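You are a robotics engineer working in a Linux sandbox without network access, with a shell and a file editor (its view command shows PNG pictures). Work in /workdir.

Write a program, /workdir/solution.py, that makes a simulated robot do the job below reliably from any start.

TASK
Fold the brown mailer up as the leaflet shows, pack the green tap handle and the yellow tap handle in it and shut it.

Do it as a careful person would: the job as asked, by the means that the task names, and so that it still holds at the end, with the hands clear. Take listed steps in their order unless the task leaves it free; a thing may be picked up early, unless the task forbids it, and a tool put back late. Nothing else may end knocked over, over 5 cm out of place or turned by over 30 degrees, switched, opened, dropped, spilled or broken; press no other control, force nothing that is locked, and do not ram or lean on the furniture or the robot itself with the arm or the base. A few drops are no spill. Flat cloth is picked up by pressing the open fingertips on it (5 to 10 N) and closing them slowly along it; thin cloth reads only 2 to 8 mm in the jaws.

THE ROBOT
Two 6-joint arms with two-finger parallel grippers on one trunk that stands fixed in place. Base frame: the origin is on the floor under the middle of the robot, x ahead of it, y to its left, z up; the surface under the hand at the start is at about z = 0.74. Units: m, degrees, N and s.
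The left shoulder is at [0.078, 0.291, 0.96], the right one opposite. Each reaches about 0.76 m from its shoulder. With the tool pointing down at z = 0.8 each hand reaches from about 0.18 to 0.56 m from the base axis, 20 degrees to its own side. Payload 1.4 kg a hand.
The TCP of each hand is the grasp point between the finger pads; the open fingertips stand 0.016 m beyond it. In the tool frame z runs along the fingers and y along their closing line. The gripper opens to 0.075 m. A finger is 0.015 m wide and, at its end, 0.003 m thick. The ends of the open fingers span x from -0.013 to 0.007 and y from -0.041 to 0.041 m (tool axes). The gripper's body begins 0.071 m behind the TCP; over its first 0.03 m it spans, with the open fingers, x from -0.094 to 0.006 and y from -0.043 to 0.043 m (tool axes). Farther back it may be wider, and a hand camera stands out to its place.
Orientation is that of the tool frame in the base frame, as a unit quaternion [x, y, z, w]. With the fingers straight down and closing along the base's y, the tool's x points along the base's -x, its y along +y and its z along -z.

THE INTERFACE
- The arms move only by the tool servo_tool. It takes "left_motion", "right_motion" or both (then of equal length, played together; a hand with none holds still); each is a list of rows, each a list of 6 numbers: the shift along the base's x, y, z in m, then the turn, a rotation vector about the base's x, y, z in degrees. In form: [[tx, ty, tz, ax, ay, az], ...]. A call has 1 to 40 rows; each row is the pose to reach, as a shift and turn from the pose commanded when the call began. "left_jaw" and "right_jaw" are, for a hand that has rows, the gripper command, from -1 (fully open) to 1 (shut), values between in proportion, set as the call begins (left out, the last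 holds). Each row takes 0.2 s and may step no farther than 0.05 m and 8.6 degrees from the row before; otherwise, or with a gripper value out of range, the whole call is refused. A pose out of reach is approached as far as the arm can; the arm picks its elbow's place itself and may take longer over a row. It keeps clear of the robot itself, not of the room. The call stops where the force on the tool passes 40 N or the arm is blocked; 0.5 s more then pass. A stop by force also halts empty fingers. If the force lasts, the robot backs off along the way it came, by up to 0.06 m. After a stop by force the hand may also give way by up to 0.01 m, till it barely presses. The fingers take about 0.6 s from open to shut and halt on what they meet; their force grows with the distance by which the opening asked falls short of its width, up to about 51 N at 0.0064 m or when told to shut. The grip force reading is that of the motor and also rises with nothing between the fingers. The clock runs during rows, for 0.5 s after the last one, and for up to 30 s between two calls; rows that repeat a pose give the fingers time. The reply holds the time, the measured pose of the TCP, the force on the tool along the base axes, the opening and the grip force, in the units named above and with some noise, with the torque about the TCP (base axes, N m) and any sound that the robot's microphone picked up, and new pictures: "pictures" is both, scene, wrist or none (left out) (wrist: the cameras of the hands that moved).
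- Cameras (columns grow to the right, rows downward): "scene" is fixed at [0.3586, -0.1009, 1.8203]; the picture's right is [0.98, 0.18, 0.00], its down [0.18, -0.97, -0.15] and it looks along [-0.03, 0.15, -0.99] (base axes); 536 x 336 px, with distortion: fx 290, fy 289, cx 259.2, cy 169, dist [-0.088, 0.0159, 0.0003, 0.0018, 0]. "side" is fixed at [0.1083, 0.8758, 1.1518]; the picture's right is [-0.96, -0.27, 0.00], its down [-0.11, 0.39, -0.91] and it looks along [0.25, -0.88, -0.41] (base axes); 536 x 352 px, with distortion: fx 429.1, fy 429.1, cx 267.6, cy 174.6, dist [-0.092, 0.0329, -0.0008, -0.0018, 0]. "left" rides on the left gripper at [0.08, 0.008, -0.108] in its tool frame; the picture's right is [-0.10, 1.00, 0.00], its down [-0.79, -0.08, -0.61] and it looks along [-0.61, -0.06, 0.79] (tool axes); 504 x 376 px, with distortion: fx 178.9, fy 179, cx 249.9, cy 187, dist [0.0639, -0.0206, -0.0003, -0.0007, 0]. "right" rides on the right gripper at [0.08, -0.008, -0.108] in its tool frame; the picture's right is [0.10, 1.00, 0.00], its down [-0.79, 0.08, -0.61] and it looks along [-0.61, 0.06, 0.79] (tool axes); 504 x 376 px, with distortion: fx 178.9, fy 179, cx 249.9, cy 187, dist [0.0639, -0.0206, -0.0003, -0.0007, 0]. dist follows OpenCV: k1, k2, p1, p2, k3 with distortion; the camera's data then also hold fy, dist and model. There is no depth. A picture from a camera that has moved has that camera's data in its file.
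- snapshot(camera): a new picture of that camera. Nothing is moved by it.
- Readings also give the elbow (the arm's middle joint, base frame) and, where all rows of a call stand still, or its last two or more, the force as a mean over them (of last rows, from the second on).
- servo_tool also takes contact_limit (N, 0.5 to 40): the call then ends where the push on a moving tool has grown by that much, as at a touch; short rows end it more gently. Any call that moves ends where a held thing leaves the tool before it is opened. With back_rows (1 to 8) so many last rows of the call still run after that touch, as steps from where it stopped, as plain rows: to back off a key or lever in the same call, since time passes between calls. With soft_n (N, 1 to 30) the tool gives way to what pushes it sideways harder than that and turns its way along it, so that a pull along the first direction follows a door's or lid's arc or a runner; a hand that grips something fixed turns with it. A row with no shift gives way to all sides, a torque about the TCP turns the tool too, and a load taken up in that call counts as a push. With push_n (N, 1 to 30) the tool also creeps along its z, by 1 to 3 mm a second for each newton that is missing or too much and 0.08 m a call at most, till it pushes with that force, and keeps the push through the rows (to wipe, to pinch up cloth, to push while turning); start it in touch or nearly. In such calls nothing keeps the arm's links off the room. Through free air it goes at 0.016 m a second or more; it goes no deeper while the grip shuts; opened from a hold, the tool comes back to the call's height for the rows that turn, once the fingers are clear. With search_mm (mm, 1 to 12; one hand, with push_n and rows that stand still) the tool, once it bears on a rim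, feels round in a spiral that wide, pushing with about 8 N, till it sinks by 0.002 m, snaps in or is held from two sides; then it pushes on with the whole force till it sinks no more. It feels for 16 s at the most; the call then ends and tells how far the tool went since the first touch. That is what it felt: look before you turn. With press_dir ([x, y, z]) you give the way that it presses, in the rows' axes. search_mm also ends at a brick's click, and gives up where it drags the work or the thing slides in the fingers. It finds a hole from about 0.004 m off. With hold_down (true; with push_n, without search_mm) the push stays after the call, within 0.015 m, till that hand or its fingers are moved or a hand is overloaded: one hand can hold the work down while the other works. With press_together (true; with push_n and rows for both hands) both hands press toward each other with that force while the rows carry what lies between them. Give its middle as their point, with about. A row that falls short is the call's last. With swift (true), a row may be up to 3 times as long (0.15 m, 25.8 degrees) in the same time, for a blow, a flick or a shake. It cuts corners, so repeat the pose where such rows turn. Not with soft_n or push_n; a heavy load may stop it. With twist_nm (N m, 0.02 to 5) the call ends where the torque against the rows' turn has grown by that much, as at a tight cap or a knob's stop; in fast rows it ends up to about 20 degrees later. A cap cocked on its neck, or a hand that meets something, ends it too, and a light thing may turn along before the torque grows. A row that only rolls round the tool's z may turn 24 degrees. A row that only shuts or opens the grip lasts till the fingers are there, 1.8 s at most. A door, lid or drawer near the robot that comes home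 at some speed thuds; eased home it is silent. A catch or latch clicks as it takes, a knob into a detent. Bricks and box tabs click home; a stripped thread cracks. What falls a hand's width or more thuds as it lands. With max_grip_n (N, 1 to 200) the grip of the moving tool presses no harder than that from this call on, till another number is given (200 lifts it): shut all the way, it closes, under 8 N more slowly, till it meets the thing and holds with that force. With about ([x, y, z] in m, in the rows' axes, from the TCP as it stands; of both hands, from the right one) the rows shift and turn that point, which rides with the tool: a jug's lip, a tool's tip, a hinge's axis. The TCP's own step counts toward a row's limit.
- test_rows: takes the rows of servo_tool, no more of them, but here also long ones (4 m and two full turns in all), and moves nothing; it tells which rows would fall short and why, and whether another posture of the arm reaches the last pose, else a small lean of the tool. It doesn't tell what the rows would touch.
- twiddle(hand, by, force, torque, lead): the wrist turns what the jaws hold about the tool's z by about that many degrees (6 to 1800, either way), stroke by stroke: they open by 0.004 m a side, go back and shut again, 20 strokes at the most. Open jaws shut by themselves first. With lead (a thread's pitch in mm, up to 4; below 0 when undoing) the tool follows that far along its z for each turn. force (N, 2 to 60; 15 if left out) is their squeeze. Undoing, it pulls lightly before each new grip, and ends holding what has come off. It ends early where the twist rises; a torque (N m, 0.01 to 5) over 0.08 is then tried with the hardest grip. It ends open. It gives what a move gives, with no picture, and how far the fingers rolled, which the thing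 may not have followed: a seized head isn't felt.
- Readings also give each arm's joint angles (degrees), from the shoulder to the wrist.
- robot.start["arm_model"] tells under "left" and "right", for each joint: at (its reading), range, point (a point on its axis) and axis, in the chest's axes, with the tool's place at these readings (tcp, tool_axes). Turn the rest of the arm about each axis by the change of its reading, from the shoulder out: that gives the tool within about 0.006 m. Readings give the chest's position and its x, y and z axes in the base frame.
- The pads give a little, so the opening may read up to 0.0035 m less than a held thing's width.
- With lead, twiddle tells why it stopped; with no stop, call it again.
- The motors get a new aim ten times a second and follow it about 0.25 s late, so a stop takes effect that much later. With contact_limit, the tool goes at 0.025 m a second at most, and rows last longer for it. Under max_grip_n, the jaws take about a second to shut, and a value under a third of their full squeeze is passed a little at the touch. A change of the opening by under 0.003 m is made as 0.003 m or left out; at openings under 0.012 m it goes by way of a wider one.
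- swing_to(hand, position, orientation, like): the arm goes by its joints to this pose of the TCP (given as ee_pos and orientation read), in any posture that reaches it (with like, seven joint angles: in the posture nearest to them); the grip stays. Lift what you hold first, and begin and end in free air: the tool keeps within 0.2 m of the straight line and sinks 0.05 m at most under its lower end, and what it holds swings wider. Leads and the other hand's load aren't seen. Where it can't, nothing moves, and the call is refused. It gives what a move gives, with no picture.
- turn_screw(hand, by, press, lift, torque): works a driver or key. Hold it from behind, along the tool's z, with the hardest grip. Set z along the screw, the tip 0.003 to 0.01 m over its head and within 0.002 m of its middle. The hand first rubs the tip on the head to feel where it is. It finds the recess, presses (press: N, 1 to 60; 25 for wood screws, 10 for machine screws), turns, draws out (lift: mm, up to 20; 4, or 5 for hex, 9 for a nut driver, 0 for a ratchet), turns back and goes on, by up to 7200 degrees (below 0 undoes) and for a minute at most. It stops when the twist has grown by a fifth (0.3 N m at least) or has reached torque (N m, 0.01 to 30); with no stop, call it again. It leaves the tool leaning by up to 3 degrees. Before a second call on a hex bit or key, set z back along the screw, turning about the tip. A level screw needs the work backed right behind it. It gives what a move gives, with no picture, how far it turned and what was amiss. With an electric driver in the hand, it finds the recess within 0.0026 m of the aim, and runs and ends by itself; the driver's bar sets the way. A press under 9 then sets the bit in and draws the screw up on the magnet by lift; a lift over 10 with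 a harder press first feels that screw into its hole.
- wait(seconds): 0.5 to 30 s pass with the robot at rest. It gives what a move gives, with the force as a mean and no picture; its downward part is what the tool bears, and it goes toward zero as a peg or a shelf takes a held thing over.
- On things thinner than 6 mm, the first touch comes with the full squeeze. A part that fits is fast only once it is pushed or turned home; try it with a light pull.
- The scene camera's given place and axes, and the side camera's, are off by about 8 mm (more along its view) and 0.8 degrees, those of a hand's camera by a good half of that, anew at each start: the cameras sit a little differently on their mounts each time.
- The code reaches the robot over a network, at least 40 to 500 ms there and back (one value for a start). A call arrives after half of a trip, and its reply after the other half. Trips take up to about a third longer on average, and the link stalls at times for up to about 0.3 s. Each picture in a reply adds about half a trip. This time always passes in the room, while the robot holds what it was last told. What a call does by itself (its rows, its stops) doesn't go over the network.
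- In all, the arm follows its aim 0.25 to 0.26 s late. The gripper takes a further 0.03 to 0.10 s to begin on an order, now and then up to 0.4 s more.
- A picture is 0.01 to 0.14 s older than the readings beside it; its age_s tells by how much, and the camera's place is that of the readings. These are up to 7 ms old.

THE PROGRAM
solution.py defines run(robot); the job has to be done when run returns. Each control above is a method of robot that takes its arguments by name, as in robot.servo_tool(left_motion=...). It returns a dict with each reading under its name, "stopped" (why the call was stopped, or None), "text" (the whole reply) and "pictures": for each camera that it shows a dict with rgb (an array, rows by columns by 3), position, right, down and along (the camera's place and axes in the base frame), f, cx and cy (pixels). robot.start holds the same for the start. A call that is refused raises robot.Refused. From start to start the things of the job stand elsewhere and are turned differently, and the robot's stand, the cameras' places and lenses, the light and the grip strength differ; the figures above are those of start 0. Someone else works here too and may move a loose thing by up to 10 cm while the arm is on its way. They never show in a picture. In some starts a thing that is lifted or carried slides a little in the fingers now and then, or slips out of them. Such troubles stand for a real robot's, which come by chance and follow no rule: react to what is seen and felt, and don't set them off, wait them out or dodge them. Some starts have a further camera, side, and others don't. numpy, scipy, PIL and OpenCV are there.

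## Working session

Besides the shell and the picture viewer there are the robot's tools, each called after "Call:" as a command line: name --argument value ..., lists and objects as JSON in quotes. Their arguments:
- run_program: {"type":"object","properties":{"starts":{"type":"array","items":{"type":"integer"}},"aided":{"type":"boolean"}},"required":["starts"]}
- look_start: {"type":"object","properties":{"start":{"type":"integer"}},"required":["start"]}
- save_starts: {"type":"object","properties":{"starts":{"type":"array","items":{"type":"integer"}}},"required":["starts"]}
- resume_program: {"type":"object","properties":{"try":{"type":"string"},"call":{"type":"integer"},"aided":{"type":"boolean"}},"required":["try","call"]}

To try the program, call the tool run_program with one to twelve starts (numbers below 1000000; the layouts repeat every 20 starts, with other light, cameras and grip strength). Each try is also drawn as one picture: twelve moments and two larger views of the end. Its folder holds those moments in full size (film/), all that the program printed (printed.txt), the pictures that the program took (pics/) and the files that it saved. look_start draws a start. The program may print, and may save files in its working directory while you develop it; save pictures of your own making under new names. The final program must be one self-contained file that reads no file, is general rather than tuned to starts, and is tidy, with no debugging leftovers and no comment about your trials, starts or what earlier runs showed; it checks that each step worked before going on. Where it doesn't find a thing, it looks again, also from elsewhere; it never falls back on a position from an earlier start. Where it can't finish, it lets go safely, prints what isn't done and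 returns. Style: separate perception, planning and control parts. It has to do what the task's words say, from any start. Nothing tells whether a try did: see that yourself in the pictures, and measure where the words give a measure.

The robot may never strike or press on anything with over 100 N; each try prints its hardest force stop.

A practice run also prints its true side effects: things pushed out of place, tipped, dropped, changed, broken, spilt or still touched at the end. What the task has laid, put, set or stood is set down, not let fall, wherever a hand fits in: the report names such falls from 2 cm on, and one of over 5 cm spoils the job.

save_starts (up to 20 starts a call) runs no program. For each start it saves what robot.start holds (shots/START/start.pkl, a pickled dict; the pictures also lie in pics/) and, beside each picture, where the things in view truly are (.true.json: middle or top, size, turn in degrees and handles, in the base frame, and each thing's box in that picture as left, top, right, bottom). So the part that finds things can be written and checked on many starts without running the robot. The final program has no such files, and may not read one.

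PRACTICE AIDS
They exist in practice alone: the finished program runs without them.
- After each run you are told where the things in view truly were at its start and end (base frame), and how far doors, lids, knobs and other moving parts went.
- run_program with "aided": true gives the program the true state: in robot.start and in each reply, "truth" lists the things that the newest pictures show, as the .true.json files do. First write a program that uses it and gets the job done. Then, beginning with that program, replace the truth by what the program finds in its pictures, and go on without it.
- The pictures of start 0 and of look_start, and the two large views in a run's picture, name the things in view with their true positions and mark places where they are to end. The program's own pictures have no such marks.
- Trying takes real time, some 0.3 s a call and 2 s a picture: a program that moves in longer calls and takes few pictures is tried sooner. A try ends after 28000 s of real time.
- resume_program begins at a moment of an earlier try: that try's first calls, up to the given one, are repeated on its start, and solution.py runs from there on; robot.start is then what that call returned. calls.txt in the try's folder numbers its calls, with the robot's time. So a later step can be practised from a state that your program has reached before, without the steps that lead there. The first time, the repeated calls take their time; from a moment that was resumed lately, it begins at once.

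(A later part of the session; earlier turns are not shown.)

```bash
cd /workdir && head -70 runs/125_start730/calls.txt | cut -c1-220; ls runs/125_start730/pics | head -50; grep -n "def square\|def sliding\|def slide\|def drag\|def press" src/*.py
```

```text
1 4.6 s servo_tool
2 4.7 s snapshot
3 6.7 s snapshot
4 7.1 s snapshot
5 7.7 s snapshot
6 12.0 s servo_tool
7 12.1 s snapshot
8 14.4 s servo_tool
9 14.5 s snapshot
10 16.6 s servo_tool
11 16.7 s snapshot
12 19.6 s servo_tool
13 19.7 s snapshot
14 22.1 s servo_tool
15 22.1 s snapshot
16 25.2 s servo_tool
17 25.2 s snapshot
18 28.2 s servo_tool
19 28.3 s snapshot
20 30.9 s servo_tool
21 31.0 s snapshot
22 33.3 s servo_tool
23 33.4 s snapshot
24 39.5 s servo_tool
25 39.6 s snapshot
26 44.4 s servo_tool
27 47.7 s servo_tool
28 47.8 s snapshot
29 50.1 s servo_tool
30 50.2 s snapshot
31 52.1 s servo_tool
32 52.2 s snapshot
33 55.2 s servo_tool
34 55.3 s snapshot
35 57.7 s servo_tool
36 57.8 s snapshot
37 60.6 s servo_tool
38 60.7 s snapshot
39 63.5 s servo_tool
40 63.6 s snapshot
41 66.1 s servo_tool
42 66.2 s snapshot
43 68.5 s servo_tool
44 68.6 s snapshot
45 74.9 s servo_tool
46 75.0 s snapshot
47 79.1 s servo_tool
48 79.2 s snapshot
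49 84.5 s snapshot
50 84.7 s snapshot
51 88.0 s servo_tool
52 93.1 s servo_tool
53 94.7 s servo_tool
54 96.1 s servo_tool
55 97.5 s servo_tool
56 99.5 s servo_tool
57 101.1 s servo_tool
58 102.7 s servo_tool
59 104.3 s servo_tool
60 105.9 s servo_tool
61 107.5 s servo_tool
62 109.7 s servo_tool
63 113.6 s servo_tool
64 113.7 s snapshot
65 113.8 s snapshot
66 121.1 s servo_tool
67 122.6 s servo_tool
68 124.0 s servo_tool
69 125.4 s servo_tool
70 127.4 s servo_tool
000_left.json
000_left.png
000_right.json
000_right.png
000_scene.json
000_scene.png
000_side.json
000_side.png
002_scene.json
002_scene.png
003_scene.json
003_scene.png
004_scene.json
004_scene.png
005_scene.json
005_scene.png
007_left.json
007_left.png
010_left.json
010_left.png
012_left.json
012_left.png
015_left.json
015_left.png
017_left.json
017_left.png
020_left.json
020_left.png
022_left.json
022_left.png
025_left.json
025_left.png
027_left.json
027_left.png
030_left.json
030_left.png
034_right.json
034_right.png
036_right.json
036_right.png
038_right.json
038_right.png
041_right.json
041_right.png
043_right.json
043_right.png
046_right.json
046_right.png
048_right.json
048_right.png
src/47_moves.py:108:def sliding(place, goal, flat):
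src/58_job.py:156:    def slide(self, goal, leeway):
src/58_job.py:186:    def square_blank(self, leeway=1.0):
src/58_job.py:379:    def press_ears(self, hand):
src/58_job.py:452:    def drag_tab_home(self, hand, clicks):
```

```bash
cd /workdir && cat src/55_bench.py
```

```text
class Bench:
    """The hands at the table: what is known of the things on it, and moves in the mailer's frame."""

    def __init__(self, rig):
        self.rig = rig
        self.place = self.leaflet = self.calibrated_at = None
        self.folds = {name: 0.0 for name in PANELS if name != "floor"}
        self.locked, self.bent = set(), set()
        self.handles = {}
        self.holds = {}
        self.laden = set()

    def world(self, hand, step):
        step, frame = as_step(step), self.place @ MIRROR[hand]
        return Step(frame @ step.pose @ MIRROR[hand], frame[:3, :3] @ step.push)

    def local(self, hand, measured=False):
        """Where a hand is meant to be, or is, in the frame of its moves."""
        arm = self.rig.arms[hand]
        return MIRROR[hand] @ inverse(self.place) @ (arm.pose if measured else arm.target) @ MIRROR[hand]

    def go(self, hand, path, opening=None, **options):
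        self.rig.move({hand: [self.world(hand, step) for step in path]},
                      jaws=None if opening is None else {hand: opening}, **options)

    def follow(self, hand, path, **options):
        self.rig.follow({hand: [self.world(hand, step) for step in path]}, **options)

    def withdraw(self, hand, *shifts, back=0.0, speed=15.0):
        """Stops pushing, draws the tool back along its fingers and then shifts it."""
        tool = self.local(hand)
        drawn = drawn_back(tool, back)
        self.go(hand, [tool, drawn] + [shifted(drawn, shift) for shift in shifts], speed=speed)

    def obstacles(self):
        things = [(self.place, mailer_points(self.folds)), (self.leaflet, LEAFLET_POINTS), (np.eye(4), [UP])]
        things += [(place, HANDLE_POINTS) for place in self.handles.values()]
        return np.vstack([carry(place, points) for place, points in things if place is not None])

    def router(self, hand, opening, things):
        arm = self.rig.arms[hand]
        return Router(arm.chain, SIDE[hand], max(arm.opening, opening), things,
                      np.vstack(self.rig.arms[OTHER[hand]].parts))

    def travel(self, hand, tool, opening=None):
        """Takes a hand through free air to a pose in the base frame."""
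        self.let_go(hand)
        self.rig.anchor(hand)
        arm = self.rig.arms[hand]
        if opening in (None, JAW_SPAN) and arm.opening > 70 and row_count(arm.target, tool, 10, 3) == 1:
            return
        path = self.router(hand, opening or 0.0, self.obstacles()).plan(arm.goal, tool)
        self.rig.move({hand: path}, speed=40, spin=8, jaws=None if opening is None else {hand: opening}, free=True)

    def approach(self, hand, step, opening=None):
        self.travel(hand, self.world(hand, step).pose, opening)

    def step_aside(self, *hands):
        for hand in hands:
            self.travel(hand, aside(hand), JAW_SPAN)

    def look(self, camera):
        """A picture, with the arms and the leaflet left out of account."""
        view = self.rig.look(camera)
        if self.leaflet is not None:
            view.hide([carry(self.leaflet, LEAFLET_POINTS)], 6)
        return view

    def search(self, what, hands, finder, least):
        """What a finder makes out with this least fit, in pictures from more and more places."""
        place, fit = finder(self.look("scene"))
        for hand in hands:
            for viewpoint in searching(hand):
                if fit < least:
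                    self.travel(hand, viewpoint, JAW_SPAN)
                    place, fit = finder(self.look(hand))
        if fit < least:
            raise Trouble(f"{what} is nowhere to be seen")
        return place

    def locate(self, colour):
        """Finds a handle, first with its own hand's camera near where it was and then anywhere."""
        hand, fit = HANDLES[colour], 0.0
        if colour in self.handles:
            place, fit = find_handle(self.look(hand), colour, self.handles[colour][:3, 3])
        if fit < 0.33:
            place = self.search(f"the {colour} handle", [hand], lambda view: find_handle(view, colour), 0.33)
        self.handles[colour] = place

    def look_out(self, hand):
        self.travel(hand, lookout(hand, self.place), JAW_SPAN)

    def measure(self, views, doubtful):
        place, folds, fit = track(views, self.place, self.folds, doubtful, self.locked)
        if fit < 50:
            raise Trouble("the pictures do not show the mailer as it should be")
        self.place, self.folds = place, folds

    def survey(self, looker=None, expected=None):
        """Measures the mailer's place and folds anew. A free hand may go to where it sees it well."""
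        self.folds.update(expected or {})
        if looker:
            self.look_out(looker)
        self.measure([self.rig.look(camera) for camera in ("scene", *HANDS)], list(expected or {}))

    def take_stock(self, worked):
        """Measures the mailer after a mishap. The folds whose names end so may stand at any angle."""
        self.look_out("left")
        self.survey("right", {name: angle for name, angle in self.folds.items() if name.endswith(worked)})

    def poke(self, hand, points, lift, push):
        """Feels for the table with shut fingers and goes along points on it, so much higher or with such a push.
        Tells whether the arm reaches them."""
        arm = self.rig.arms[hand]
        self.step_aside(OTHER[hand])
        router = Router(arm.chain, SIDE[hand], 0, carry(self.leaflet, LEAFLET_POINTS), UP[None])
        tools = next((way for way in poking(hand, points) if router.allows(
            arm.q, [shifted(way[0], 50 * UP)] + [shifted(tool, 5 * UP) for tool in way], 18)), None)
        if tools is None:
            return False
        self.travel(hand, shifted(tools[0], 50 * UP), 0)
        self.rig.settle(hand)
        for height in range(24, -37, -4):
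            self.rig.move({hand: [shifted(tools[0], height * UP)]}, speed=8)
            if arm.miss[2] < -7:
                break
        tools = [shifted(tool, (height - arm.miss[2]) * UP + lift) for tool in tools]
        self.rig.follow({hand: [Step(tool, push) for tool in tools]}, speed=10, most=2, rows=3, gain=(0.8, 0.8, 0))
        self.rig.move({hand: [tools[-1], shifted(tools[-1], 50 * UP)]}, speed=12)
        self.step_aside(hand)
        return True

    def hold(self, hand, spot):
        """Presses the mailer on the table with a hand's fingertips."""
        if self.holds.get(hand) == spot:
            return
        lean, point, force, opening = HOLDS[spot]
        self.approach(hand, touching(lean, point, clear=70), opening)
        self.go(hand, [touching(lean, point, clear=9)], free=True)
        self.rig.settle(hand)
        self.go(hand, [touching(lean, point), touching(lean, point, force=force)], speed=3)
        self.holds[hand] = spot

    def hold_wall(self, hand, wall):
        """Pinches a wall of the box and presses it on the table."""
        if self.holds.get(hand) == wall:
            return
        grip, thickest = WALL_GRIPS[wall]
        self.approach(hand, shifted(grip, (-15, 0, 50)), 36)
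        self.go(hand, [shifted(grip, 26 * UP)], free=True)
        self.rig.settle(hand)
        self.go(hand, [grip], speed=10)
        self.pinch(hand, f"the {wall}", 1.0, thickest)
        self.go(hand, [Step(grip, -10 * UP)])
        self.holds[hand] = wall

    def let_go(self, hand):
        spot = self.holds.pop(hand, None)
        if spot in WALL_GRIPS:
            self.go(hand, [self.local(hand)])
            self.rig.grip(hand, 30)
            self.withdraw(hand, (0, 0, 26), (-18, 0, 60))
        elif spot == "back wall":
            self.withdraw(hand, (15, 10, 0), (15, 70, 20))
        elif spot == "lid":
            self.withdraw(hand, back=80)
        elif spot:
            self.withdraw(hand, (0, 0, 65))

    def pinch(self, hand, what, thinnest=1.0, thickest=4.5):
        self.rig.grip(hand, 0)
        if not thinnest < self.rig.arms[hand].opening < thickest:
            raise Trouble(f"the {hand} fingers did not get hold of {what}")

    def require(self, fold, low, high=180.0):
        if not low < self.folds[fold] < high:
            raise Trouble(f"the crease of the {fold} stands at {self.folds[fold]:.0f} degrees")

    def release(self):
        """Gets both hands off whatever they are at."""
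        for hand in sorted(HANDS, key=self.holds.__contains__):
            arm = self.rig.arms[hand]
            if hand in self.holds:
                self.let_go(hand)
            elif arm.pose[2, 3] < TABLE_Z + 190:
                self.rig.move({hand: [arm.pose]})
                if hand in self.laden and arm.opening > HANDLE_WIDTH / 2:
                    self.rig.move({hand: [shifted(arm.pose, (TABLE_Z + 5 - carry(arm.pose, TIP)[2]) * UP)]}, speed=8)
                self.laden.discard(hand)
                self.rig.grip(hand, arm.opening + 20 * (arm.opening > 1), max_grip_n=200)
                self.rig.move({hand: [drawn_back(arm.target, 60)]}, speed=10)
            self.rig.anchor(hand)
        self.step_aside(*HANDS)
```

```bash
cd /workdir && sed -n 100,230p src/58_job.py; sed -n 85,150p src/47_moves.py
```

```text
        slid = place_of(inverse(lying) @ place)
        return shifted(grasp, (-slid[0], 0, 0)) if fit > 0.33 and abs(slid[2]) < 20 else grasp

    def move_handle(self, colour, goals, release):
        """Carries a handle low over the table, sets it down and lets go by opening the fingers so wide."""
        hand = HANDLES[colour]
        grasp, way = self.pick(colour, goals)
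        self.laden.add(hand)
        for stops, speed in ((way[:1], 8), (way[1:12], 20), (way[12:-1], 20), (way[-2:-1], 8)):
            self.rig.move({hand: [stop @ grasp for stop in stops]}, speed=speed)
            if self.rig.arms[hand].opening < HANDLE_WIDTH / 2:
                raise Trouble(f"the {colour} handle has slipped out of the fingers")
            self.handles[colour] = planar(*place_of(stops[-1]))
            grasp = self.regauge(colour, grasp)
        self.rig.settle(hand)
        self.rig.move({hand: [way[-1] @ grasp]}, speed=8)
        self.rig.grip(hand, release)
        self.laden.remove(hand)
        self.rig.move({hand: [shifted(way[-1] @ grasp, way[-1][:3, :3] @ HOVER)]}, speed=12)
        self.locate(colour)

    def parked(self, colour):
        berth = berths(HANDLES[colour])[0][-1][:2, 3]
        return colour in self.handles and np.all(
            np.abs(carry(self.handles[colour], HANDLE_POINTS)[:, :2] - berth) < (110, 45))

    def packed(self, colour):
        return np.all(np.abs(carry(inverse(self.place) @ self.handles[colour], HANDLE_POINTS)[:, :2]) < (64, 100))

    def park_handles(self):
        """Lays the handles beside the room that the folding needs."""
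        for colour, hand in HANDLES.items():
            if not self.parked(colour):
                self.move_handle(colour, berths(hand), JAW_SPAN)
                self.step_aside(hand)
            if not self.parked(colour):
                raise Trouble(f"the {colour} handle is not where it was to be laid")

    def pack_handles(self):
        for colour, hand in HANDLES.items():
            self.survey(hand)
            self.locate(colour)
            if not self.packed(colour):
                self.step_aside(*HANDS)
                self.move_handle(colour, packings(hand, self.place), HANDLE_WIDTH + 7)
                self.survey(hand)
            if not self.packed(colour):
                raise Trouble(f"the {colour} handle is not in the box")

    # ---- moving the mailer ----

    def room_to_leaflet(self):
        """The least x of the leaflet's foot straight ahead of the robot."""
        foot = carry(self.leaflet, LEAFLET_POINTS[LEAFLET_POINTS[:, 2] == 0])
        return foot[np.argsort(np.abs(foot[:, 1]))[:20], 0].min()

    def slide(self, goal, leeway):
        """Slides the mailer to a place straight ahead of the robot, to within so many tolerances."""
        flat = self.folds["back"] < 10
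        for _ in range(8):
            if not flat:
                goal[1, 3] = self.place[1, 3]
            error = np.abs((place_of(goal) - place_of(self.place)) / SLIDING_TOLERANCES).max()
            if error < leeway:
                return
            leeway += 0.25 * (error < 2)
            paths = sliding(self.place, goal, flat)
            for hand, path in paths.items():
                self.travel(hand, shifted(path[0].pose, 70 * UP), 0)
            self.rig.move({hand: [shifted(path[0].pose, 8 * UP)] for hand, path in paths.items()}, free=True)
            self.rig.settle(*HANDS)
            self.rig.move({hand: [path[0].pose, *path[:2]] for hand, path in paths.items()}, speed=4)
            pushes = {hand: path[2:-1] + [Step(path[-2].pose, path[0].push)] * 4 for hand, path in paths.items()}
            self.rig.follow(pushes, speed=15, most=3, rows=3, gain=(0.8, 0.8, 0))
            self.rig.move({hand: [path[-1], path[-1].pose, shifted(path[-1].pose, 70 * UP)]
                           for hand, path in paths.items()}, speed=12)
            self.place = goal.copy()
            self.look_out("left")
            self.survey("right")
        raise Trouble("the mailer does not follow the fingertips")

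    def blank_goal(self):
        """Short of the leaflet and clear of the trunk, with the table under all that will be pressed down."""
        room, pressed = self.room_to_leaflet(), 102 if self.folds["back"] < 45 else 56
        return planar(np.clip(room - BLANK_END - 14, 312, max(338, room - TABLE_DEPTH + pressed)), 0, -2.5)

    def square_blank(self, leeway=1.0):
        self.slide(self.blank_goal(), leeway)

    def nudge_blank(self):
        """Pushes the flat blank toward its goal with one fingertip, which turns it too."""
        edge = self.room_to_leaflet() - TABLE_DEPTH
        things = cKDTree(np.vstack([carry(self.leaflet, LEAFLET_POINTS)]
                                   + [carry(place, HANDLE_POINTS) for place in self.handles.values()]))

        def room(place):
            points = carry(place, BLANK_POINTS)
            gap = things.query(points, distance_upper_bound=99)[0].min()
            return np.array([gap - 32, points[:, 0].min() - edge + 45])

        least = np.minimum(room(self.place), 0)
        for points, end in nudges(self.place, self.blank_goal(), lambda place: np.all(room(place) >= least)):
            hands = sorted(HANDS, key=lambda hand: -SIDE[hand] * points[:, 1].mean())
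            if points[:, 0].min() > edge + 20 and any(self.poke(hand, points, 0 * UP, -2.5 * UP) for hand in hands):
                guess = place_of(end)
                self.place = self.search("the mailer", HANDS, lambda view: find_blank(view, guess, (96, 96, 42)), 0.2)
                return
        raise Trouble("no fingertip can push the mailer toward its place")

    def lay_blank_out(self):
        """Brings the blank before the robot, lid away. A calibration holds best near where the blank lay for it."""
        for count in range(24):
            if apart(self.place, self.blank_goal()) < (130 if count else 200):
                break
            self.nudge_blank()
        else:
            raise Trouble("the mailer does not come round")
        if apart(self.calibrated_at, self.place) > 200:
            self.calibrate()
        self.square_blank()

    def box_goal(self):
        """With its lid raised, the mailer has room farther from the robot."""
        return planar(min(self.room_to_leaflet() - 168, 426), 0, 0)

    def lead_box(self, hand, place):
        """Slides the box by its near wall."""
        self.hold_wall(hand, "near wall")
        grip = WALL_GRIPS["near wall"][0]
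        self.go(hand, [self.local(hand)])
        self.place = place
        stride = turn_about(pivot, np.degrees(15 * lever / (lever ** 2 + FRICTION_RADIUS ** 2)) * UP)
        end, points = place, [carry(place, spot - 22 * inward), carry(place, spot - 4 * inward)]
        while len(points) < 14 and fits(end @ stride):
            end = end @ stride
            points.append(carry(end, spot - 4 * inward))
            found.append((np.array(points + [carry(end, spot - 12 * inward)]), end))
    centre = pose(None, BLANK_MIDDLE)
    return sorted(found, key=lambda nudge: apart(nudge[1] @ centre, goal @ centre))


SLIDING_TOLERANCES = np.array([7.0, 16.0, 2.5])


def pushing_spots(motion, flat):
    """Two spots at the card's edge, each after the one beside it at which the fingertip comes down.
    In the notches beside the wings, the fingertips cage the flat blank; else they push on the side flaps."""
    if flat:
        return np.array([[(120, 135 * s, 0), (114, 113 * s, 0)] for s in (1, -1)])
    speeds = np.array([carry(motion, (0, 205 * s, 0))[0] for s in (1, -1)])
    return np.array([[(x * way, 205 * s, 0) for x in (60.7, 49.7)]
                     for s, way in zip((1, -1), np.where(speeds + 0.4 * speeds[::-1] > 0, -1, 1))])


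def sliding(place, goal, flat):
    """Steps in the base frame for both hands, which push the card to a goal by its edges.
    The first step and the last one are beside the card."""
    start, change = place_of(place), place_of(goal) - place_of(place)
    places = [planar(*(start + share * change))
              for share in np.linspace(0, 1, int((np.linalg.norm(change[:2]) + 2.5 * abs(change[2])) / 7) + 3)]
    paths = {}
    for (hand, side), (beside, spot) in zip(SIDE.items(), pushing_spots(inverse(places[0]) @ places[1], flat)):
        points = np.array([carry(place, beside), *(carry(t, spot) for t in places), carry(goal, beside)])
        ahead = np.clip((250 - points[:, 0].min()) / 3, 0, 14) - np.clip((points[:, 0].max() - 400) / 6, 0, 32)
        ways = np.diff(points, axis=0, prepend=points[:1])
        paths[hand] = [Step(touching(((14 if flat else 6) * side, ahead, 90 * side - yaw_of(t)), point).pose,
                            1.2 * way / max(np.linalg.norm(way), 1.5) - 2.5 * UP)
                       for point, t, way in zip(points, (place, *places, goal), ways)]
    return paths


FLICK_OPENING = 58.0


class Flap:
    """A flat flap that a fingertip flicks up by its edge, so that the fingers can then scoop it up."""

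    def __init__(self, panel, edge, flick_x, flick_lean, scoop_x, scoop_lean, scoop_opening, scoop_height, scoop_depth):
        self.panel, self.edge, self.flick_x, self.flick_lean = panel, edge, flick_x, flick_lean
        self.scoop_x, self.scoop_lean, self.opening = scoop_x, scoop_lean, scoop_opening
        self.height, self.depth = scoop_height, scoop_depth

    def nail(self, beyond, z, push=(0, 0, 0), roll=0.0):
        """The open hand with its outboard fingertip so far beyond the edge."""
        return Step(placed(rotation([roll, 0, 0]) @ leaning(*self.flick_lean), (self.flick_x, self.edge + beyond, z),
                           FLICK_OPENING / 2, 5), push)

    def rim(self, hand, folds):
        """How far out and how high the flap's edge is."""
        return np.abs(carry(panel_poses(folds)[f"{hand} {self.panel}"], (self.scoop_x, self.edge * SIDE[hand], 0))[1:])

    def scooping(self, y, z):
        """Poses of the leaning hand that take the edge between its fingers."""
        low = max(self.height, z - 0.55 * self.opening * sin(self.scoop_lean[0]))
        return [placed(leaning(*self.scoop_lean), (self.scoop_x, y + beyond, low + above), self.opening / 2)
                for beyond, above in ((26, 27), (20, 9), (16, 0), (-self.depth, 0))]
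```

```bash
cd /workdir && cat src/50_control.py; sed -n 70,130p runs/125_start730/calls.txt | cut -c1-220
```

```text
# ======================================================================================
# Control
# ======================================================================================

FRICTION_LAG = np.array([0.48, 0.5, 0.6, 0.85, 0.85, 0.85])
LAG_PER_TORQUE = np.array([0.1, 0.125, 0.09, 0.25, 1.2, 0.0]) / 1000
UNBORNE_WEIGHT = 0.03
JOINT_STIFFNESS = np.array([70.0, 70.0, 70.0, 20.0, 20.0, 10.0]) * 1000
ROW_SHIFT, ROW_TURN, MOST_ROWS = 48.0, 8.3, 40


def read_pose(reply, hand):
    x, y, z, w = unit(reply[f"{hand}_orientation"])
    v = np.array([x, y, z])
    matrix = (w * w - v @ v) * np.eye(3) + 2 * np.outer(v, v) + 2 * w * np.cross(np.eye(3), v)
    return pose(matrix, np.array(reply[f"{hand}_ee_pos"]) * 1000)


class Arm:
    """One arm: its readings, its errors as far as they are known, and what it was last told."""

    def __init__(self, name, start):
        self.name = name
        chest = pose(np.array(start["chest axes"]).T, np.array(start["chest position"]) * 1000)
        self.chain = self.nominal = Chain(start["arm_model"][name], chest)
        self.mount = self.given_mount = inverse(read_pose(start, name)) @ camera_pose(start["pictures"][name])
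        self.lags = np.array([FRICTION_LAG, FRICTION_LAG])
        self.read(start)
        self.give_in()

    def read(self, reply):
        coarse = np.array(reply[f"{self.name}_joint angles"])[JOINTS]
        fine = self.nominal.solve(read_pose(reply, self.name), coarse)
        self.q = coarse if fine is None or np.abs(fine - coarse).max() > 1 else fine
        self.opening = reply[f"{self.name}_gripper_width"] * 1000

    def give_in(self):
        """The robot has taken the measured pose as its command."""
        self.aim, self.goal, self.push = self.q.copy(), self.q.copy(), np.zeros(3)

    @property
    def pose(self):
        return self.chain.forward(self.q)

    @property
    def target(self):
        return self.chain.forward(self.goal)

    @property
    def parts(self):
        return arm_parts(self.chain, self.q, self.opening)

    @property
    def miss(self):
        """From where the fingertips are to where they are meant to be."""
        return carry(self.target, TIP) - carry(self.pose, TIP)

    def trace(self, steps):
        """Joint readings that put the true tool at each step's pose."""
        goals = [self.goal]
        for step in steps:
            goals.append(self.chain.reach(step.pose, goals[-1], LEEWAY))
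            if goals[-1] is None:
                raise Unreachable(f"the {self.name} arm cannot reach a pose that it needs")
        return np.array(goals[1:])

    def bend(self, q, push):
        """How far the soft joints must be commanded beyond their place to push with this force,
        and by how much more their friction then makes them trail."""
        torque, weight = self.chain.jacobian(q, TIP)[1][:3].T @ push, self.chain.weight(q)
        return (np.degrees((torque - UNBORNE_WEIGHT * weight) / JOINT_STIFFNESS),
                LAG_PER_TORQUE * np.abs(torque - weight))

    def push_for(self, shift):
        """The force with which the soft joints resist this shift of the fingertips."""
        jacobian = self.chain.jacobian(self.q, TIP)[1][:3]
        return np.linalg.solve(jacobian / JOINT_STIFFNESS @ jacobian.T, shift)

    def lead(self, goals, steps, linger):
        """Commands for the rows: ahead of the goal by the friction's lag while a joint moves."""
        aims, bend = [], self.bend(self.goal, self.push)[0]
        was = self.goal if np.any(self.push) else self.q
        for goal, step in zip(goals, steps):
            before, (bend, lag) = bend, self.bend(goal, step.push)
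            way = np.clip((goal - was) / 0.04 + np.clip((bend - before) / 0.1, -1, 1), -1, 1)
            aims.append(goal + bend + way * (lag + np.where(way > 0, *self.lags)))
            was = goal
        aims += [aims[-1]] * linger + [was + bend]
        limits = self.chain.limits
        return np.clip([self.kept_off(aim) for aim in aims], limits[:, 0] + 0.3, limits[:, 1] - 0.3), way

    def kept_off(self, aim):
        """The command, moved ahead if it lies in the space that the robot keeps free before its trunk."""
        short = 4.0 - trunk_gap(self.nominal, aim)
        moved = self.nominal.solve(shifted(self.nominal.forward(aim), (short, 0, 0)), aim) if short > 0 else None
        return aim if moved is None else moved

    def learn(self, way):
        """After a move through free air, what is left of each joint's error is a lag misjudged."""
        for j in np.flatnonzero(np.abs(way) == 1):
            row = 0 if way[j] > 0 else 1
            self.lags[row, j] += 0.5 * np.clip((self.goal[j] - self.q[j]) * way[j], -0.4, 0.4)
        self.lags = np.clip(self.lags, 0, FRICTION_LAG + 0.9)


class Rig:
    """Both arms and the cameras."""

    def __init__(self, robot):
        self.robot = robot
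        self.reply = robot.start
        self.clicks = 0
        self.adrift = set()
        self.scene = camera_pose(robot.start["pictures"]["scene"])
        self.casts = {camera: colour_cast(picture["rgb"]) for camera, picture in robot.start["pictures"].items()}
        self.arms = {hand: Arm(hand, robot.start) for hand in HANDS}

    def call(self, control, **arguments):
        self.reply = getattr(self.robot, control)(**arguments)
        self.clicks += "click" in self.reply["text"]
        for arm in self.arms.values():
            arm.read(self.reply)
        return self.reply

    def look(self, camera):
        """A new picture, with what the arms cover left out of account."""
        view = View(self.robot.snapshot(camera=camera)["pictures"][camera], self.casts[camera])
        if camera in self.arms:
            arm = self.arms[camera]
            joints = arm.nominal.solve(view.given @ inverse(arm.given_mount), arm.q)
            view.joints = arm.q if joints is None else joints
            view.opening, view.pose = arm.opening, arm.chain.forward(view.joints) @ arm.mount
        else:
            view.pose = self.scene
        view.hide([part for arm in self.arms.values() for part in arm.parts])
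        return view

    def move(self, paths, speed=30.0, spin=6.0, jaws=None, linger=1, free=False, **options):
        """Takes the hands along their paths of steps together; speed and spin are for one row."""
        steps = {hand: subdivide(Step(self.arms[hand].target, self.arms[hand].push), path, speed, spin)
                 for hand, path in paths.items()}
        count = max(map(len, steps.values()))
        aims, goals, ways = {}, {}, {}
        for hand, own in steps.items():
            arm = self.arms[hand]
            goals[hand] = arm.trace(own)
            aims[hand], ways[hand] = arm.lead(goals[hand], own, linger + count - len(own))
        for hand, opening in (jaws or {}).items():
            options[f"{hand}_jaw"] = float(np.clip(1 - 2 * opening / JAW_SPAN, -1, 1))
        self.play(aims, options)
        for hand, own in steps.items():
            arm = self.arms[hand]
            arm.goal, arm.push = goals[hand][-1], own[-1].push
            if free:
                arm.learn(ways[hand])

    def paced(self, rows):
        """The rows, with more between them wherever one step would be too long."""
        last, out = {hand: self.arms[hand].aim for hand in rows[0]}, []
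        for row in rows:
            parts = max(row_count(*map(self.arms[hand].nominal.forward, (last[hand], row[hand])),
                                  ROW_SHIFT, ROW_TURN, (0, 0, 0)) for hand in row)
            out += [{hand: last[hand] + (row[hand] - last[hand]) * (k + 1) / parts for hand in row}
                    for k in range(parts)]
            last = row
        return out

    def play(self, aims, options):
        """Sends joint commands as rows. A stop because card has slid off the fingers is no trouble,
        but the robot then takes the places of both hands as their commands."""
        rows = [dict(zip(aims, row)) for row in zip(*aims.values())]
        while rows:
            rows = self.paced(rows)
            chunk, rows = rows[:MOST_ROWS], rows[MOST_ROWS:]
            for hand in chunk[0]:
                arm = self.arms[hand]
                origin = arm.nominal.forward(arm.aim)
                options[f"{hand}_motion"] = [
                    [*(t[:3, 3] - origin[:3, 3]) / 1000, *rotation_vector(t[:3, :3] @ origin[:3, :3].T)]
                    for t in (arm.nominal.forward(row[hand]) for row in chunk)]
                arm.aim = chunk[-1][hand]
            before = {hand: arm.q for hand, arm in self.arms.items()}
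            reply = self.call("servo_tool", **options)
            if "left the tool" in (reply["stopped"] or ""):
                held = {hand: arm.aim for hand, arm in self.arms.items()}
                rows = [{**held, **row} for row in chunk[int(re.search(r"row (\d+)", reply["stopped"])[1]) - 1:] + rows]
                for hand, arm in self.arms.items():
                    arm.aim = arm.q if hand in chunk[0] else before[hand]
                    self.adrift.add(hand)
            elif reply["stopped"] or "out of reach" in reply["text"]:
                for hand in HANDS if reply["stopped"] else chunk[0]:
                    self.arms[hand].give_in()
                    self.adrift.add(hand)
                raise Trouble(f"a move ended early: {reply['stopped'] or 'out of reach'}")

    def anchor(self, hand):
        """After a move that ended early, makes sure of a free hand's command by giving it anew."""
        if hand in self.adrift:
            arm = self.arms[hand]
            arm.give_in()
            self.call("swing_to", hand=hand, position=self.reply[f"{hand}_ee_pos"],
                      orientation=self.reply[f"{hand}_orientation"], like=self.reply[f"{hand}_joint angles"])
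            self.adrift.remove(hand)

    def follow(self, paths, speed=5.0, most=8.0, rows=2, gain=(0.8, 0.8, 0.8)):
        """Takes hands along paths against a load, pushing harder, up to a limit, wherever they fall behind."""
        steps = {hand: subdivide(Step(self.arms[hand].target, self.arms[hand].push), path, speed, 6.0)
                 for hand, path in paths.items()}
        extra = {hand: np.zeros(3) for hand in paths}
        for first in range(0, max(map(len, steps.values())), rows):
            self.move({hand: [Step(step.pose, step.push + extra[hand]) for step in own[first:first + rows]]
                       for hand, own in steps.items() if first < len(own)})
            for hand in paths:
                extra[hand] += gain * self.arms[hand].push_for(self.arms[hand].miss * np.sign(gain))
                extra[hand] *= min(1.0, most / (np.linalg.norm(extra[hand]) + 1e-9))

    def settle(self, *hands, within=0.7):
        """Nudges hands that are in free air until they are where they are meant to be."""
        for _ in range(3):
            off = [hand for hand in hands if np.linalg.norm(self.arms[hand].miss) > within]
            if not off:
                return
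            self.move({hand: [Step(self.arms[hand].target)] for hand in off}, linger=2, free=True)

    def grip(self, hand, opening, **options):
        """Opens or shuts the fingers while the arm holds still."""
        self.call("servo_tool", **{f"{hand}_motion": [[0.0] * 6] * 2,
                                   f"{hand}_jaw": float(np.clip(1 - 2 * opening / JAW_SPAN, -1, 1))}, **options)


70 127.4 s servo_tool
71 129.1 s servo_tool
72 130.8 s servo_tool
73 132.5 s servo_tool
74 134.1 s servo_tool
75 135.7 s servo_tool
76 137.9 s servo_tool
77 141.8 s servo_tool
78 141.9 s snapshot
79 142.1 s snapshot
80 149.3 s servo_tool
81 150.7 s servo_tool
82 152.1 s servo_tool
83 153.5 s servo_tool
84 155.3 s servo_tool
85 156.5 s servo_tool
86 157.8 s servo_tool
87 159.4 s servo_tool
88 161.1 s servo_tool
89 162.7 s servo_tool
90 164.3 s servo_tool
91 165.9 s servo_tool
92 168.1 s servo_tool
93 172.0 s servo_tool
94 172.1 s snapshot
95 172.2 s snapshot
96 179.4 s servo_tool
97 180.8 s servo_tool
98 182.2 s servo_tool
99 183.6 s servo_tool
100 185.4 s servo_tool
101 186.7 s servo_tool
102 187.9 s servo_tool
103 189.1 s servo_tool
104 190.4 s servo_tool
105 192.3 s servo_tool
106 193.9 s servo_tool
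107 195.5 s servo_tool
108 197.1 s servo_tool
109 198.8 s servo_tool
110 201.2 s servo_tool
111 205.1 s servo_tool
112 205.1 s snapshot
113 205.3 s snapshot
114 212.2 s servo_tool
115 212.3 s snapshot
116 215.7 s servo_tool
117 217.1 s servo_tool
118 218.6 s servo_tool
119 220.0 s servo_tool
120 220.1 s snapshot
121 222.0 s servo_tool
122 223.4 s servo_tool
123 224.8 s servo_tool
124 224.9 s snapshot
125 230.4 s servo_tool
126 230.5 s snapshot
127 232.0 s servo_tool
128 232.1 s snapshot
129 233.4 s servo_tool
130 233.5 s snapshot
```

```bash
cd /workdir && for r in 125_start730 125_start750 124_start710; do echo == $r; grep -n -B8 -A3 swing_to runs/$r/calls.txt | head -60; wc -l runs/$r/calls.txt; done; cat dev/pc.py; cat mk.sh; sed -n '/^STEPS/,$p' src/58_job.py; grep -n "STEPS" src/58_job.py
```

```text
== 125_start730
304-304 544.1 s servo_tool
305-305 545.5 s servo_tool
306-306 547.3 s servo_tool
307-307 548.5 s servo_tool
308-308 550.0 s servo_tool
309-309 551.2 s servo_tool
310-310 552.2 s servo_tool
311-311 554.4 s servo_tool
312:312 555.2 s swing_to
313:313 556.0 s swing_to
314-314 562.7 s servo_tool
315-315 566.3 s servo_tool
316-316 570.2 s servo_tool
--
1206-1206 2137.6 s servo_tool
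1207-1207 2139.0 s servo_tool
1208-1208 2140.5 s servo_tool
1209-1209 2142.1 s servo_tool
1210-1210 2143.7 s servo_tool
1211-1211 2147.5 s servo_tool
1212-1212 2148.9 s servo_tool
1213-1213 2151.7 s servo_tool
1214:1214 2152.6 s swing_to
1215-1215 2157.1 s servo_tool
1216-1216 2157.2 s snapshot
1217-1217 2157.3 s snapshot
1218-1218 2157.5 s snapshot
1219:1219 2159.0 s swing_to
1220-1220 2163.6 s servo_tool
1221-1221 2167.3 s servo_tool
1221 runs/125_start730/calls.txt
== 125_start750
255-255 505.2 s servo_tool
256-256 507.1 s servo_tool
257-257 508.9 s servo_tool
258-258 510.8 s servo_tool
259-259 512.2 s servo_tool
260-260 513.6 s servo_tool
261-261 514.9 s servo_tool
262-262 517.5 s servo_tool
263:263 518.5 s swing_to
264:264 519.6 s swing_to
265-265 524.0 s servo_tool
266-266 528.4 s servo_tool
267-267 532.1 s servo_tool
--
967-967 1980.0 s servo_tool
968-968 1981.6 s servo_tool
969-969 1983.4 s servo_tool
970-970 1983.8 s snapshot
971-971 1986.0 s servo_tool
972-972 1987.7 s servo_tool
973-973 1989.3 s servo_tool
974-974 1990.3 s servo_tool
975:975 1991.3 s swing_to
976-976 1992.7 s servo_tool
977-977 1993.9 s servo_tool
978-978 1996.4 s servo_tool
979:979 1997.5 s swing_to
980-980 2000.1 s servo_tool
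981-981 2004.2 s servo_tool
982-982 2008.1 s servo_tool
--
1212-1212 2414.3 s servo_tool
1213-1213 2415.9 s servo_tool
1214-1214 2417.7 s servo_tool
1215-1215 2419.5 s servo_tool
1216-1216 2421.3 s servo_tool
1217-1217 2425.4 s servo_tool
1218-1218 2426.9 s servo_tool
1219-1219 2430.0 s servo_tool
1220:1220 2431.0 s swing_to
1221-1221 2436.9 s servo_tool
1222-1222 2437.4 s snapshot
1223-1223 2437.9 s snapshot
1224-1224 2438.4 s snapshot
1225:1225 2440.2 s swing_to
1226-1226 2444.7 s servo_tool
1227-1227 2448.7 s servo_tool
1227 runs/125_start750/calls.txt
== 124_start710
1152-1152 2120.3 s servo_tool
1153-1153 2121.9 s servo_tool
1154-1154 2123.6 s servo_tool
1155-1155 2125.3 s servo_tool
1156-1156 2127.0 s servo_tool
1157-1157 2130.9 s servo_tool
1158-1158 2132.2 s servo_tool
1159-1159 2135.1 s servo_tool
1160:1160 2136.0 s swing_to
1161-1161 2139.7 s servo_tool
1162-1162 2139.9 s snapshot
1163-1163 2140.4 s snapshot
1164-1164 2140.7 s snapshot
1165:1165 2142.3 s swing_to
1166-1166 2146.9 s servo_tool
1167-1167 2150.7 s servo_tool
1167 runs/124_start710/calls.txt
import sys,glob,cv2,numpy as np
def pics(run):
    d='/workdir/runs/'+run
    calls=[int(l.split()[0]) for l in open(d+'/calls.txt') if 'snapshot' in l]
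    fs=sorted((f for f in glob.glob(d+'/pics/*.png') if not f.split('/')[-1].startswith('000')),key=lambda f:int(f.split('/')[-1].split('_')[0]))
    return dict(zip(calls[len(calls)-len(fs):],fs))
if __name__=='__main__':
    ims=[]
    for a in sys.argv[1:]:
        run,cs=a.split(':');P=pics(run)
        for c in cs.split(','):
            im=cv2.imread(P[int(c)]);im=cv2.resize(im,(504,376));cv2.putText(im,run[-3:]+' '+c,(5,20),0,.6,(0,0,255),2);ims.append(im)
    cols=3;rows=(len(ims)+2)//3;W=np.zeros((376*rows,504*cols,3),np.uint8)
    for k,i in enumerate(ims): W[376*(k//3):376*(k//3+1),504*(k%3):504*(k%3+1)]=i
    cv2.imwrite('/workdir/v/s.png',W)
#!/bin/bash
# mk.sh "python settings" : the dev build
cd /workdir; cat src/[1-5]*.py dev/lib.py dev/aid.py > solution.py; echo "$1" >> solution.py; python3 -c "import ast;ast.parse(open('solution.py').read())"
STEPS = [("find the things and calibrate the arms", Job.take_bearings, ()),
         ("lay the handles aside", Job.park_handles, ()),
         ("square the blank up", Job.lay_blank_out, ()),
         ("crease the front and back walls", Job.crease_walls, ("right wing", "front", "back", "lid")),
         ("raise the back wall", Job.raise_back_wall, ("back", "lid", "back ear")),
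         ("fold the back ears in", Job.fold_back_ears, ("back", "lid", "back ear")),
         ("raise the front wall", Job.raise_front_wall, ("front", "front ear")),
         ("fold the front ears in", Job.fold_front_ears, ("front", "front ear")),
         ("roll the left wall in", Job.roll_first_side, ("front", "back", "left outer", "left top", "left inner")),
         ("roll the right wall in", Job.roll_second_side, ("front", "back", "right outer", "right top", "right inner")),
         ("pack the handles", Job.pack_handles, ("lid",)),
         ("fold the tuck flap", Job.fold_tuck, ("lid", "tuck")),
         ("fold the wings", Job.fold_wings, ("lid", "tuck", "wing")),
         ("shut the lid", Job.shut_lid, ("lid", "tuck", "wing"))]

TRIES = 6


def persist(job, what, step, worked):
    """Does a step. After a mishap the hands let go, and it is taken up again from what the pictures show."""
    mishaps = (Trouble, job.rig.robot.Refused, ValueError)
    for attempt in range(1, TRIES + 1):
        try:
            if attempt > 1 and job.calibrated_at is not None:
                job.take_stock(worked)
            step(job)
            return True
        except mishaps as trouble:
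            print(f"Try {attempt} to {what}: {trouble}.")
            with suppress(*mishaps):
                job.release()
    return False


def run(robot):
    job = Job(Rig(robot))
    for number, step in enumerate(STEPS):
        if not persist(job, *step):
            print("Not done: " + "; ".join(what for what, _, _ in STEPS[number:]) + ".")
            return
    print("The mailer is folded, packed and shut.")
616:STEPS = [("find the things and calibrate the arms", Job.take_bearings, ()),
652:    for number, step in enumerate(STEPS):
654:            print("Not done: " + "; ".join(what for what, _, _ in STEPS[number:]) + ".")
```

```bash
cd /workdir && sed -n 285,325p runs/125_start730/calls.txt; echo; sed -n 235,275p runs/125_start750/calls.txt; cat dev/aid.py
```

```text
285 501.6 s servo_tool
286 503.0 s servo_tool
287 504.6 s servo_tool
288 506.0 s servo_tool
289 507.8 s servo_tool
290 509.0 s servo_tool
291 510.6 s servo_tool
292 512.4 s servo_tool
293 514.0 s servo_tool
294 515.6 s servo_tool
295 517.2 s servo_tool
296 518.8 s servo_tool
297 520.5 s servo_tool
298 521.7 s servo_tool
299 524.1 s servo_tool
300 530.5 s servo_tool
301 530.6 s snapshot
302 541.2 s servo_tool
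303 542.6 s servo_tool
304 544.1 s servo_tool
305 545.5 s servo_tool
306 547.3 s servo_tool
307 548.5 s servo_tool
308 550.0 s servo_tool
309 551.2 s servo_tool
310 552.2 s servo_tool
311 554.4 s servo_tool
312 555.2 s swing_to
313 556.0 s swing_to
314 562.7 s servo_tool
315 566.3 s servo_tool
316 570.2 s servo_tool
317 570.3 s snapshot
318 570.5 s snapshot
319 570.6 s snapshot
320 572.2 s servo_tool
321 572.3 s snapshot
322 574.9 s servo_tool
323 575.0 s snapshot
324 576.9 s servo_tool
325 577.0 s snapshot

235 465.0 s servo_tool
236 469.9 s servo_tool
237 470.2 s snapshot
238 476.8 s servo_tool
239 478.6 s servo_tool
240 480.2 s servo_tool
241 481.9 s servo_tool
242 483.9 s servo_tool
243 485.4 s servo_tool
244 486.8 s servo_tool
245 488.3 s servo_tool
246 489.7 s servo_tool
247 491.1 s servo_tool
248 492.6 s servo_tool
249 494.1 s servo_tool
250 495.9 s servo_tool
251 497.8 s servo_tool
252 499.7 s servo_tool
253 501.5 s servo_tool
254 503.4 s servo_tool
255 505.2 s servo_tool
256 507.1 s servo_tool
257 508.9 s servo_tool
258 510.8 s servo_tool
259 512.2 s servo_tool
260 513.6 s servo_tool
261 514.9 s servo_tool
262 517.5 s servo_tool
263 518.5 s swing_to
264 519.6 s swing_to
265 524.0 s servo_tool
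266 528.4 s servo_tool
267 532.1 s servo_tool
268 532.4 s snapshot
269 532.9 s snapshot
270 533.5 s snapshot
271 535.6 s servo_tool
272 536.1 s snapshot
273 538.8 s servo_tool
274 539.1 s snapshot
275 541.5 s servo_tool
class Spy:
    """keeps the newest pictures and truth"""
    def __init__(s,robot): s.r=robot;s.start=robot.start;s.Refused=robot.Refused;s.pics={};s.T={};s.calls=0;s.t=0
    def __getattr__(s,n):
        def f(**k):
            r=getattr(s.r,n)(**k);s.calls+=1;s.t=r.get('time_s',s.t)
            if n=='snapshot':
                c=k['camera'];p=dict(r['pictures'][c]);p['rgb']=cv2.imencode('.png',np.asarray(p['rgb'],np.uint8))[1];s.pics[c]=p;s.T.update(truth(r))
            if n!='snapshot' and 'click' in r['text']: print('  CLICK',s.calls,[l[:90] for l in r['text'].split('\n') if 'click' in l])
            if n=='snapshot': pass
            elif r.get('stopped'): print('  STOP',r['stopped'][:100])
            elif 'out of reach' in r['text']: print('  REACH',[l for l in r['text'].split('\n') if 'reach' in l])
            return r
        return f
def short(folds,was=None):
    return ' '.join(f"{AB[k]}={a:.0f}" for k,a in folds.items() if abs(a-(was or {}).get(k,0))>(1.6 if was else .6))
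def caller():
    fs=[f.name for f in traceback.extract_stack() if hasattr(Job,f.name) and f.name not in('survey','measure','look','go','follow','__init__','peek')]
    return fs[-1] if fs else '?'
class Traced(Rig):
    def move(s,paths,*a,**k):
        Rig.move(s,paths,*a,**k)
        if not k.get('free') and 'job' in NOW: NOW['job'].peek(list(paths)[0])
NOW={}
class Aided(Job):
    C=np.eye(4);n=0;last={}
    def log(s,kind,**d):
        spy=s.rig.robot;s.n+=1
        pickle.dump(dict(kind=kind,by=caller(),job=plain(s),pics=dict(spy.pics),T=dict(spy.T),**d),open('log%03d.pkl'%s.n,'wb'));spy.pics={};spy.T={}
    def calibrate(s):
        spy=s.rig.robot;look=s.rig.look;V=[]
        def keep(c): v=look(c);V.append((c,spy.pics[c],v.joints,v.opening));return v
        s.rig.look=keep;before=plain(s.place)
        try: Job.calibrate(s)
        finally: del s.rig.look;s.log('cal',views=V,before=before)
        s.rig.look('scene')
        if 'brown mailer' in spy.T:
            t=true_place(spy.T);s.C=s.place@inverse(t);print('cal: place off',place_of(s.place)-place_of(t),'leaflet',place_of(s.leaflet))
    def measure(s,views,changed):
        spy=s.rig.robot;T=dict(spy.T);s.log('survey',changed=changed);F=true_folds(T);was=s.place;t0=time.process_time()
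        place,folds,fit=track(views,s.place,s.folds,changed,s.locked)
        e=place_of(place)-place_of(s.C@true_place(T)) if 'brown mailer' in T else np.full(3,np.nan)
        bad=' '.join(f"{AB[k]}~{folds[k]:.0f}/{a:.0f}" for k,a in F.items() if abs(folds[k]-a)>3.5)
        print(f"{s.n} {caller()} c{spy.calls} {place_of(place).round(1).tolist()} d{(place_of(place)-place_of(was)).round().astype(int).tolist()} e{e.round(1).tolist()} fit{fit:.0f}",short(F,s.last),'|',bad);s.last={**s.last,**F}
        if fit<50: raise Trouble("the pictures do not show the mailer as it should be")
        s.place,s.folds=place,folds
    def regauge(s,c,grasp):
        g=Job.regauge(s,c,grasp);T=s.rig.robot.T.get(c+' tap handle');a=s.rig.arms[HANDLES[c]]
        if T: print('  regauge',c,round(g[0,3],1),'true',(inverse(s.C@planar(T['centre'][0]*1000,T['centre'][1]*1000,T['yaw']))@a.pose)[:2,3].round(1),'o',round(a.opening,1))
        return g
    def peek(s,hand,force=False):
        if caller() not in TRACE and not force: return
        spy=s.rig.robot;spy.T={}
        for c in PEEK or (hand,): spy.snapshot(camera=c)
        F=true_folds(spy.T);P=place_of(inverse(s.place)@s.C@true_place(spy.T)).round() if 'brown mailer' in spy.T else np.zeros(3)
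        I=lambda v:','.join(str(int(round(x))) for x in v);a=s.rig.arms[hand]
        print(f'  c{spy.calls}',hand[0],I(carry(s.local(hand,True),TIP)),'m'+I(a.miss),'p'+I(a.push),f'o{a.opening:.0f}','box'+I(P) if np.abs(P).max()>0 else '',short(F,s.last));s.last={**s.last,**F}
    def locate(s,c):
        Job.locate(s,c);T=s.rig.robot.T.get(c+' tap handle');s.log('handle',colour=c)
        if T: print(f'{s.n} {c}',place_of(s.handles[c]).round().tolist(),'off',wrap(place_of(s.handles[c])-place_of(s.C@planar(T['centre'][0]*1000,T['centre'][1]*1000,T['yaw']))).round(1).tolist())
    def close_in(s,c,grasp):
        r=Job.close_in(s,c,grasp);print('  close_in',c,r);return r
    def nudge_blank(s):
        Job.nudge_blank(s);T=s.rig.robot.T
        print('  nudged',place_of(s.place).round(),place_of(s.C@true_place(T)).round() if 'brown mailer' in T else '')
    def poke(s,hand,points,*a):
        r=Job.poke(s,hand,points,*a)
        if r: print('  poked',hand,points[0].round(),points[-1].round())
        return r
    def pinch(s,hand,what,*a):
        try: Job.pinch(s,hand,what,*a)
        finally: print('  pinch',what,round(s.rig.arms[hand].opening,1))
    def release(s):
        e=sys.exc_info()[1];print('  at',[f'{f.name}:{f.lineno}' for f in traceback.extract_tb(e.__traceback__)][1:]) if e else 0
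        spy=s.rig.robot;spy.T={}
        for c in ('scene',*HANDS): spy.snapshot(camera=c)
        print('  state',short(true_folds(spy.T)));s.log('fail');Job.release(s)
import sys,builtins
def print(*a):
    line=' '.join(map(str,a));open('log.txt','a').write(line+'\n')
    if line.startswith(('Try','END','TROUBLE','CRASH')): builtins.print(line[:110])
TRACE=();PEEK=HANDS;GOES=HANDS;RESUME=None;FRESH=0;BENT=();UNTIL=99
def run(robot):
    spy=Spy(robot);first=0
    if RESUME:
        d=pickle.load(open('/workdir/runs/%s/step%02d.pkl'%RESUME,'rb'));job=unplain(d['job']);job.rig.robot=spy;first=RESUME[1];spy.calls=d['calls']
    if RESUME: job.__dict__.setdefault('bent',set(BENT))
    if RESUME and FRESH:
        job.holds={};job.rig.reply=robot.start;spy.calls=FRESH;NOW['job']=job
        for h,a in job.rig.arms.items(): a.read(robot.start);a.give_in();a.lags=np.array([FRICTION_LAG]*2)+.1;job.rig.adrift.add(h);job.rig.anchor(h)
        job.folds.update({h+" "+k:v for h in BENT for k,v in (("top",48),("inner",45))});job.take_stock(STEPS[first][2])
    if RESUME: pass
    else: job=Aided(Traced(spy))
    NOW["job"]=job
    for k,(what,step,worked) in list(enumerate(STEPS))[first:UNTIL]:
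        if k>first:
            job.rig.call('wait',seconds=0.5);pickle.dump(dict(job=plain(job),calls=spy.calls),open('step%02d.pkl'%k,'wb'))
        print(f'== {k} {what} call {spy.calls} t {spy.t:.0f}')
        try:
            if not persist(job,what,getattr(Aided,step.__name__),worked): print('TROUBLE',k,what);return
        except Exception as e:
            print('CRASH',k,repr(e));print(traceback.format_exc());return
    print('END t',spy.t)
def slide_peek(s,hand,force=False):
    if caller() not in TRACE: return
    spy=s.rig.robot;spy.T={};spy.snapshot(camera='scene')
    if 'brown mailer' not in spy.T: spy.snapshot(camera='left')
    t=s.C@true_place(spy.T);I=lambda v:','.join(str(int(round(x))) for v_ in [v] for x in v_)
    print(f'  c{spy.calls}',place_of(t).round(1).tolist(),*[f"{h[0]} {I(carry(inverse(t)@a.pose,(1.5,0,TIP_Z)))} m{I(a.miss)} p{I(a.push)}" for h,a in s.rig.arms.items()])
def pack_peek(s,hand,force=False):
    if caller() not in TRACE: return
    a=s.rig.arms[hand];tip=carry(inverse(s.place)@a.pose,TIP)
    if abs(tip[1])>90: return
    spy=s.rig.robot;spy.T={}
    for c in ('scene',hand): spy.snapshot(camera=c)
    B=true_place(spy.T) if 'brown mailer' in spy.T else inverse(s.C)@s.place
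    H=[(c[0],carry(inverse(B),np.array(spy.T[c+' tap handle']['centre'])*1000).round().tolist()) for c in HANDLES if c+' tap handle' in spy.T]
    print(f'  c{spy.calls}',hand[0],tip.round(1),'m',a.miss.round(1),f'o{a.opening:.0f}','box',place_of(inverse(s.place)@s.C@B).round(1),H)
```

```bash
cd /workdir && python3 dev/pc.py 125_start730:301,317,318 125_start750:237,268,269; sed -n 55,86p src/47_moves.py; sed -n 225,285p runs/125_start730/calls.txt | awk '{printf "%s:%s:%s ", $1,$2,substr($4,1,2)}'
```

```text
def poking(hand, points):
    """Ways for shut fingers to go along points on the table, the upright ones first.
    Fingers that point the way they go would dig in."""
    x, y, _ = points.mean(axis=0) - (80, 290 * SIDE[hand], 0)
    outward = (unit(np.diff(points[:-1], axis=0)) @ unit((x, y, 0))).max()
    heading = rotation([0, 0, np.degrees(np.arctan2(y, x))])
    leans = [lean for lean in sorted(range(-28, 50, 7), key=abs) if outward * sin(lean) < 0.15]
    return [[placed(heading @ leaning(0, -lean, spin * SIDE[hand]), point) for point in points]
            for lean in leans for spin in (90, -90)]


BLANK_POINTS = mailer_points({})[::5] * [1, 1, 0]
BLANK_MIDDLE = BLANK_POINTS.mean(axis=0)
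FRICTION_RADIUS = np.linalg.norm(BLANK_POINTS - BLANK_MIDDLE, axis=1).mean()
# Spots on straight edges of the flat blank, and the ways into the card from there.
EDGE_SPOTS = np.array([[(x, y * s, 0), (u, v * s, 0)] for s in (1, -1) for x, y, u, v in (
    (235, 88.5, 0, -1), (172, 144, 0, -1), (28, RIM_Y, 0, -1), (-28, RIM_Y, 0, -1), (-77, 146, 0, -1),
    (47, 205, -1, 0), (-47, 205, 1, 0), (BLANK_END, 15, -1, 0), (BLANK_END, 55, -1, 0),
    (FRONT_EDGE, 30, 1, 0), (FRONT_EDGE, 90, 1, 0))], float)


def nudges(place, goal, fits):
    """Pushes on the flat blank's edge that keep it in places where it fits, the most useful ones first:
    the points of the fingertip and where the blank ends. It turns about a point beyond its middle."""
    found = []
    for spot, inward in EDGE_SPOTS:
        lever = np.cross(spot - BLANK_MIDDLE, inward)[2]
        pivot = BLANK_MIDDLE + np.cross(UP, inward) * FRICTION_RADIUS ** 2 / lever
        stride = turn_about(pivot, np.degrees(15 * lever / (lever ** 2 + FRICTION_RADIUS ** 2)) * UP)
        end, points = place, [carry(place, spot - 22 * inward), carry(place, spot - 4 * inward)]
225:387.9:se 226:389.5:se 227:391.1:se 228:392.7:se 229:394.3:se 230:395.9:se 231:397.6:se 232:399.0:se 233:401.4:se 234:406.3:se 235:406.4:sn 236:409.9:se 237:411.3:se 238:412.7:se 239:414.2:se 240:416.1:se 241:417.3:se 242:418.5:se 243:419.7:se 244:420.9:se 245:422.1:se 246:423.3:se 247:424.5:se 248:425.8:se 249:427.0:se 250:428.6:se 251:430.2:se 252:431.8:se 253:433.4:se 254:435.0:se 255:436.6:se 256:438.3:se 257:439.9:se 258:441.6:se 259:443.0:se 260:445.4:se 261:449.3:se 262:449.4:sn 263:457.7:se 264:459.2:se 265:460.6:se 266:462.0:se 267:463.9:se 268:465.1:se 269:466.3:se 270:467.6:se 271:468.8:se 272:470.0:se 273:471.2:se 274:472.8:se 275:474.4:se 276:476.0:se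 277:477.6:se 278:479.4:se 279:481.0:se 280:482.6:se 281:484.2:se 282:486.7:se 283:491.9:se 284:492.0:sn 285:501.6:se 
```

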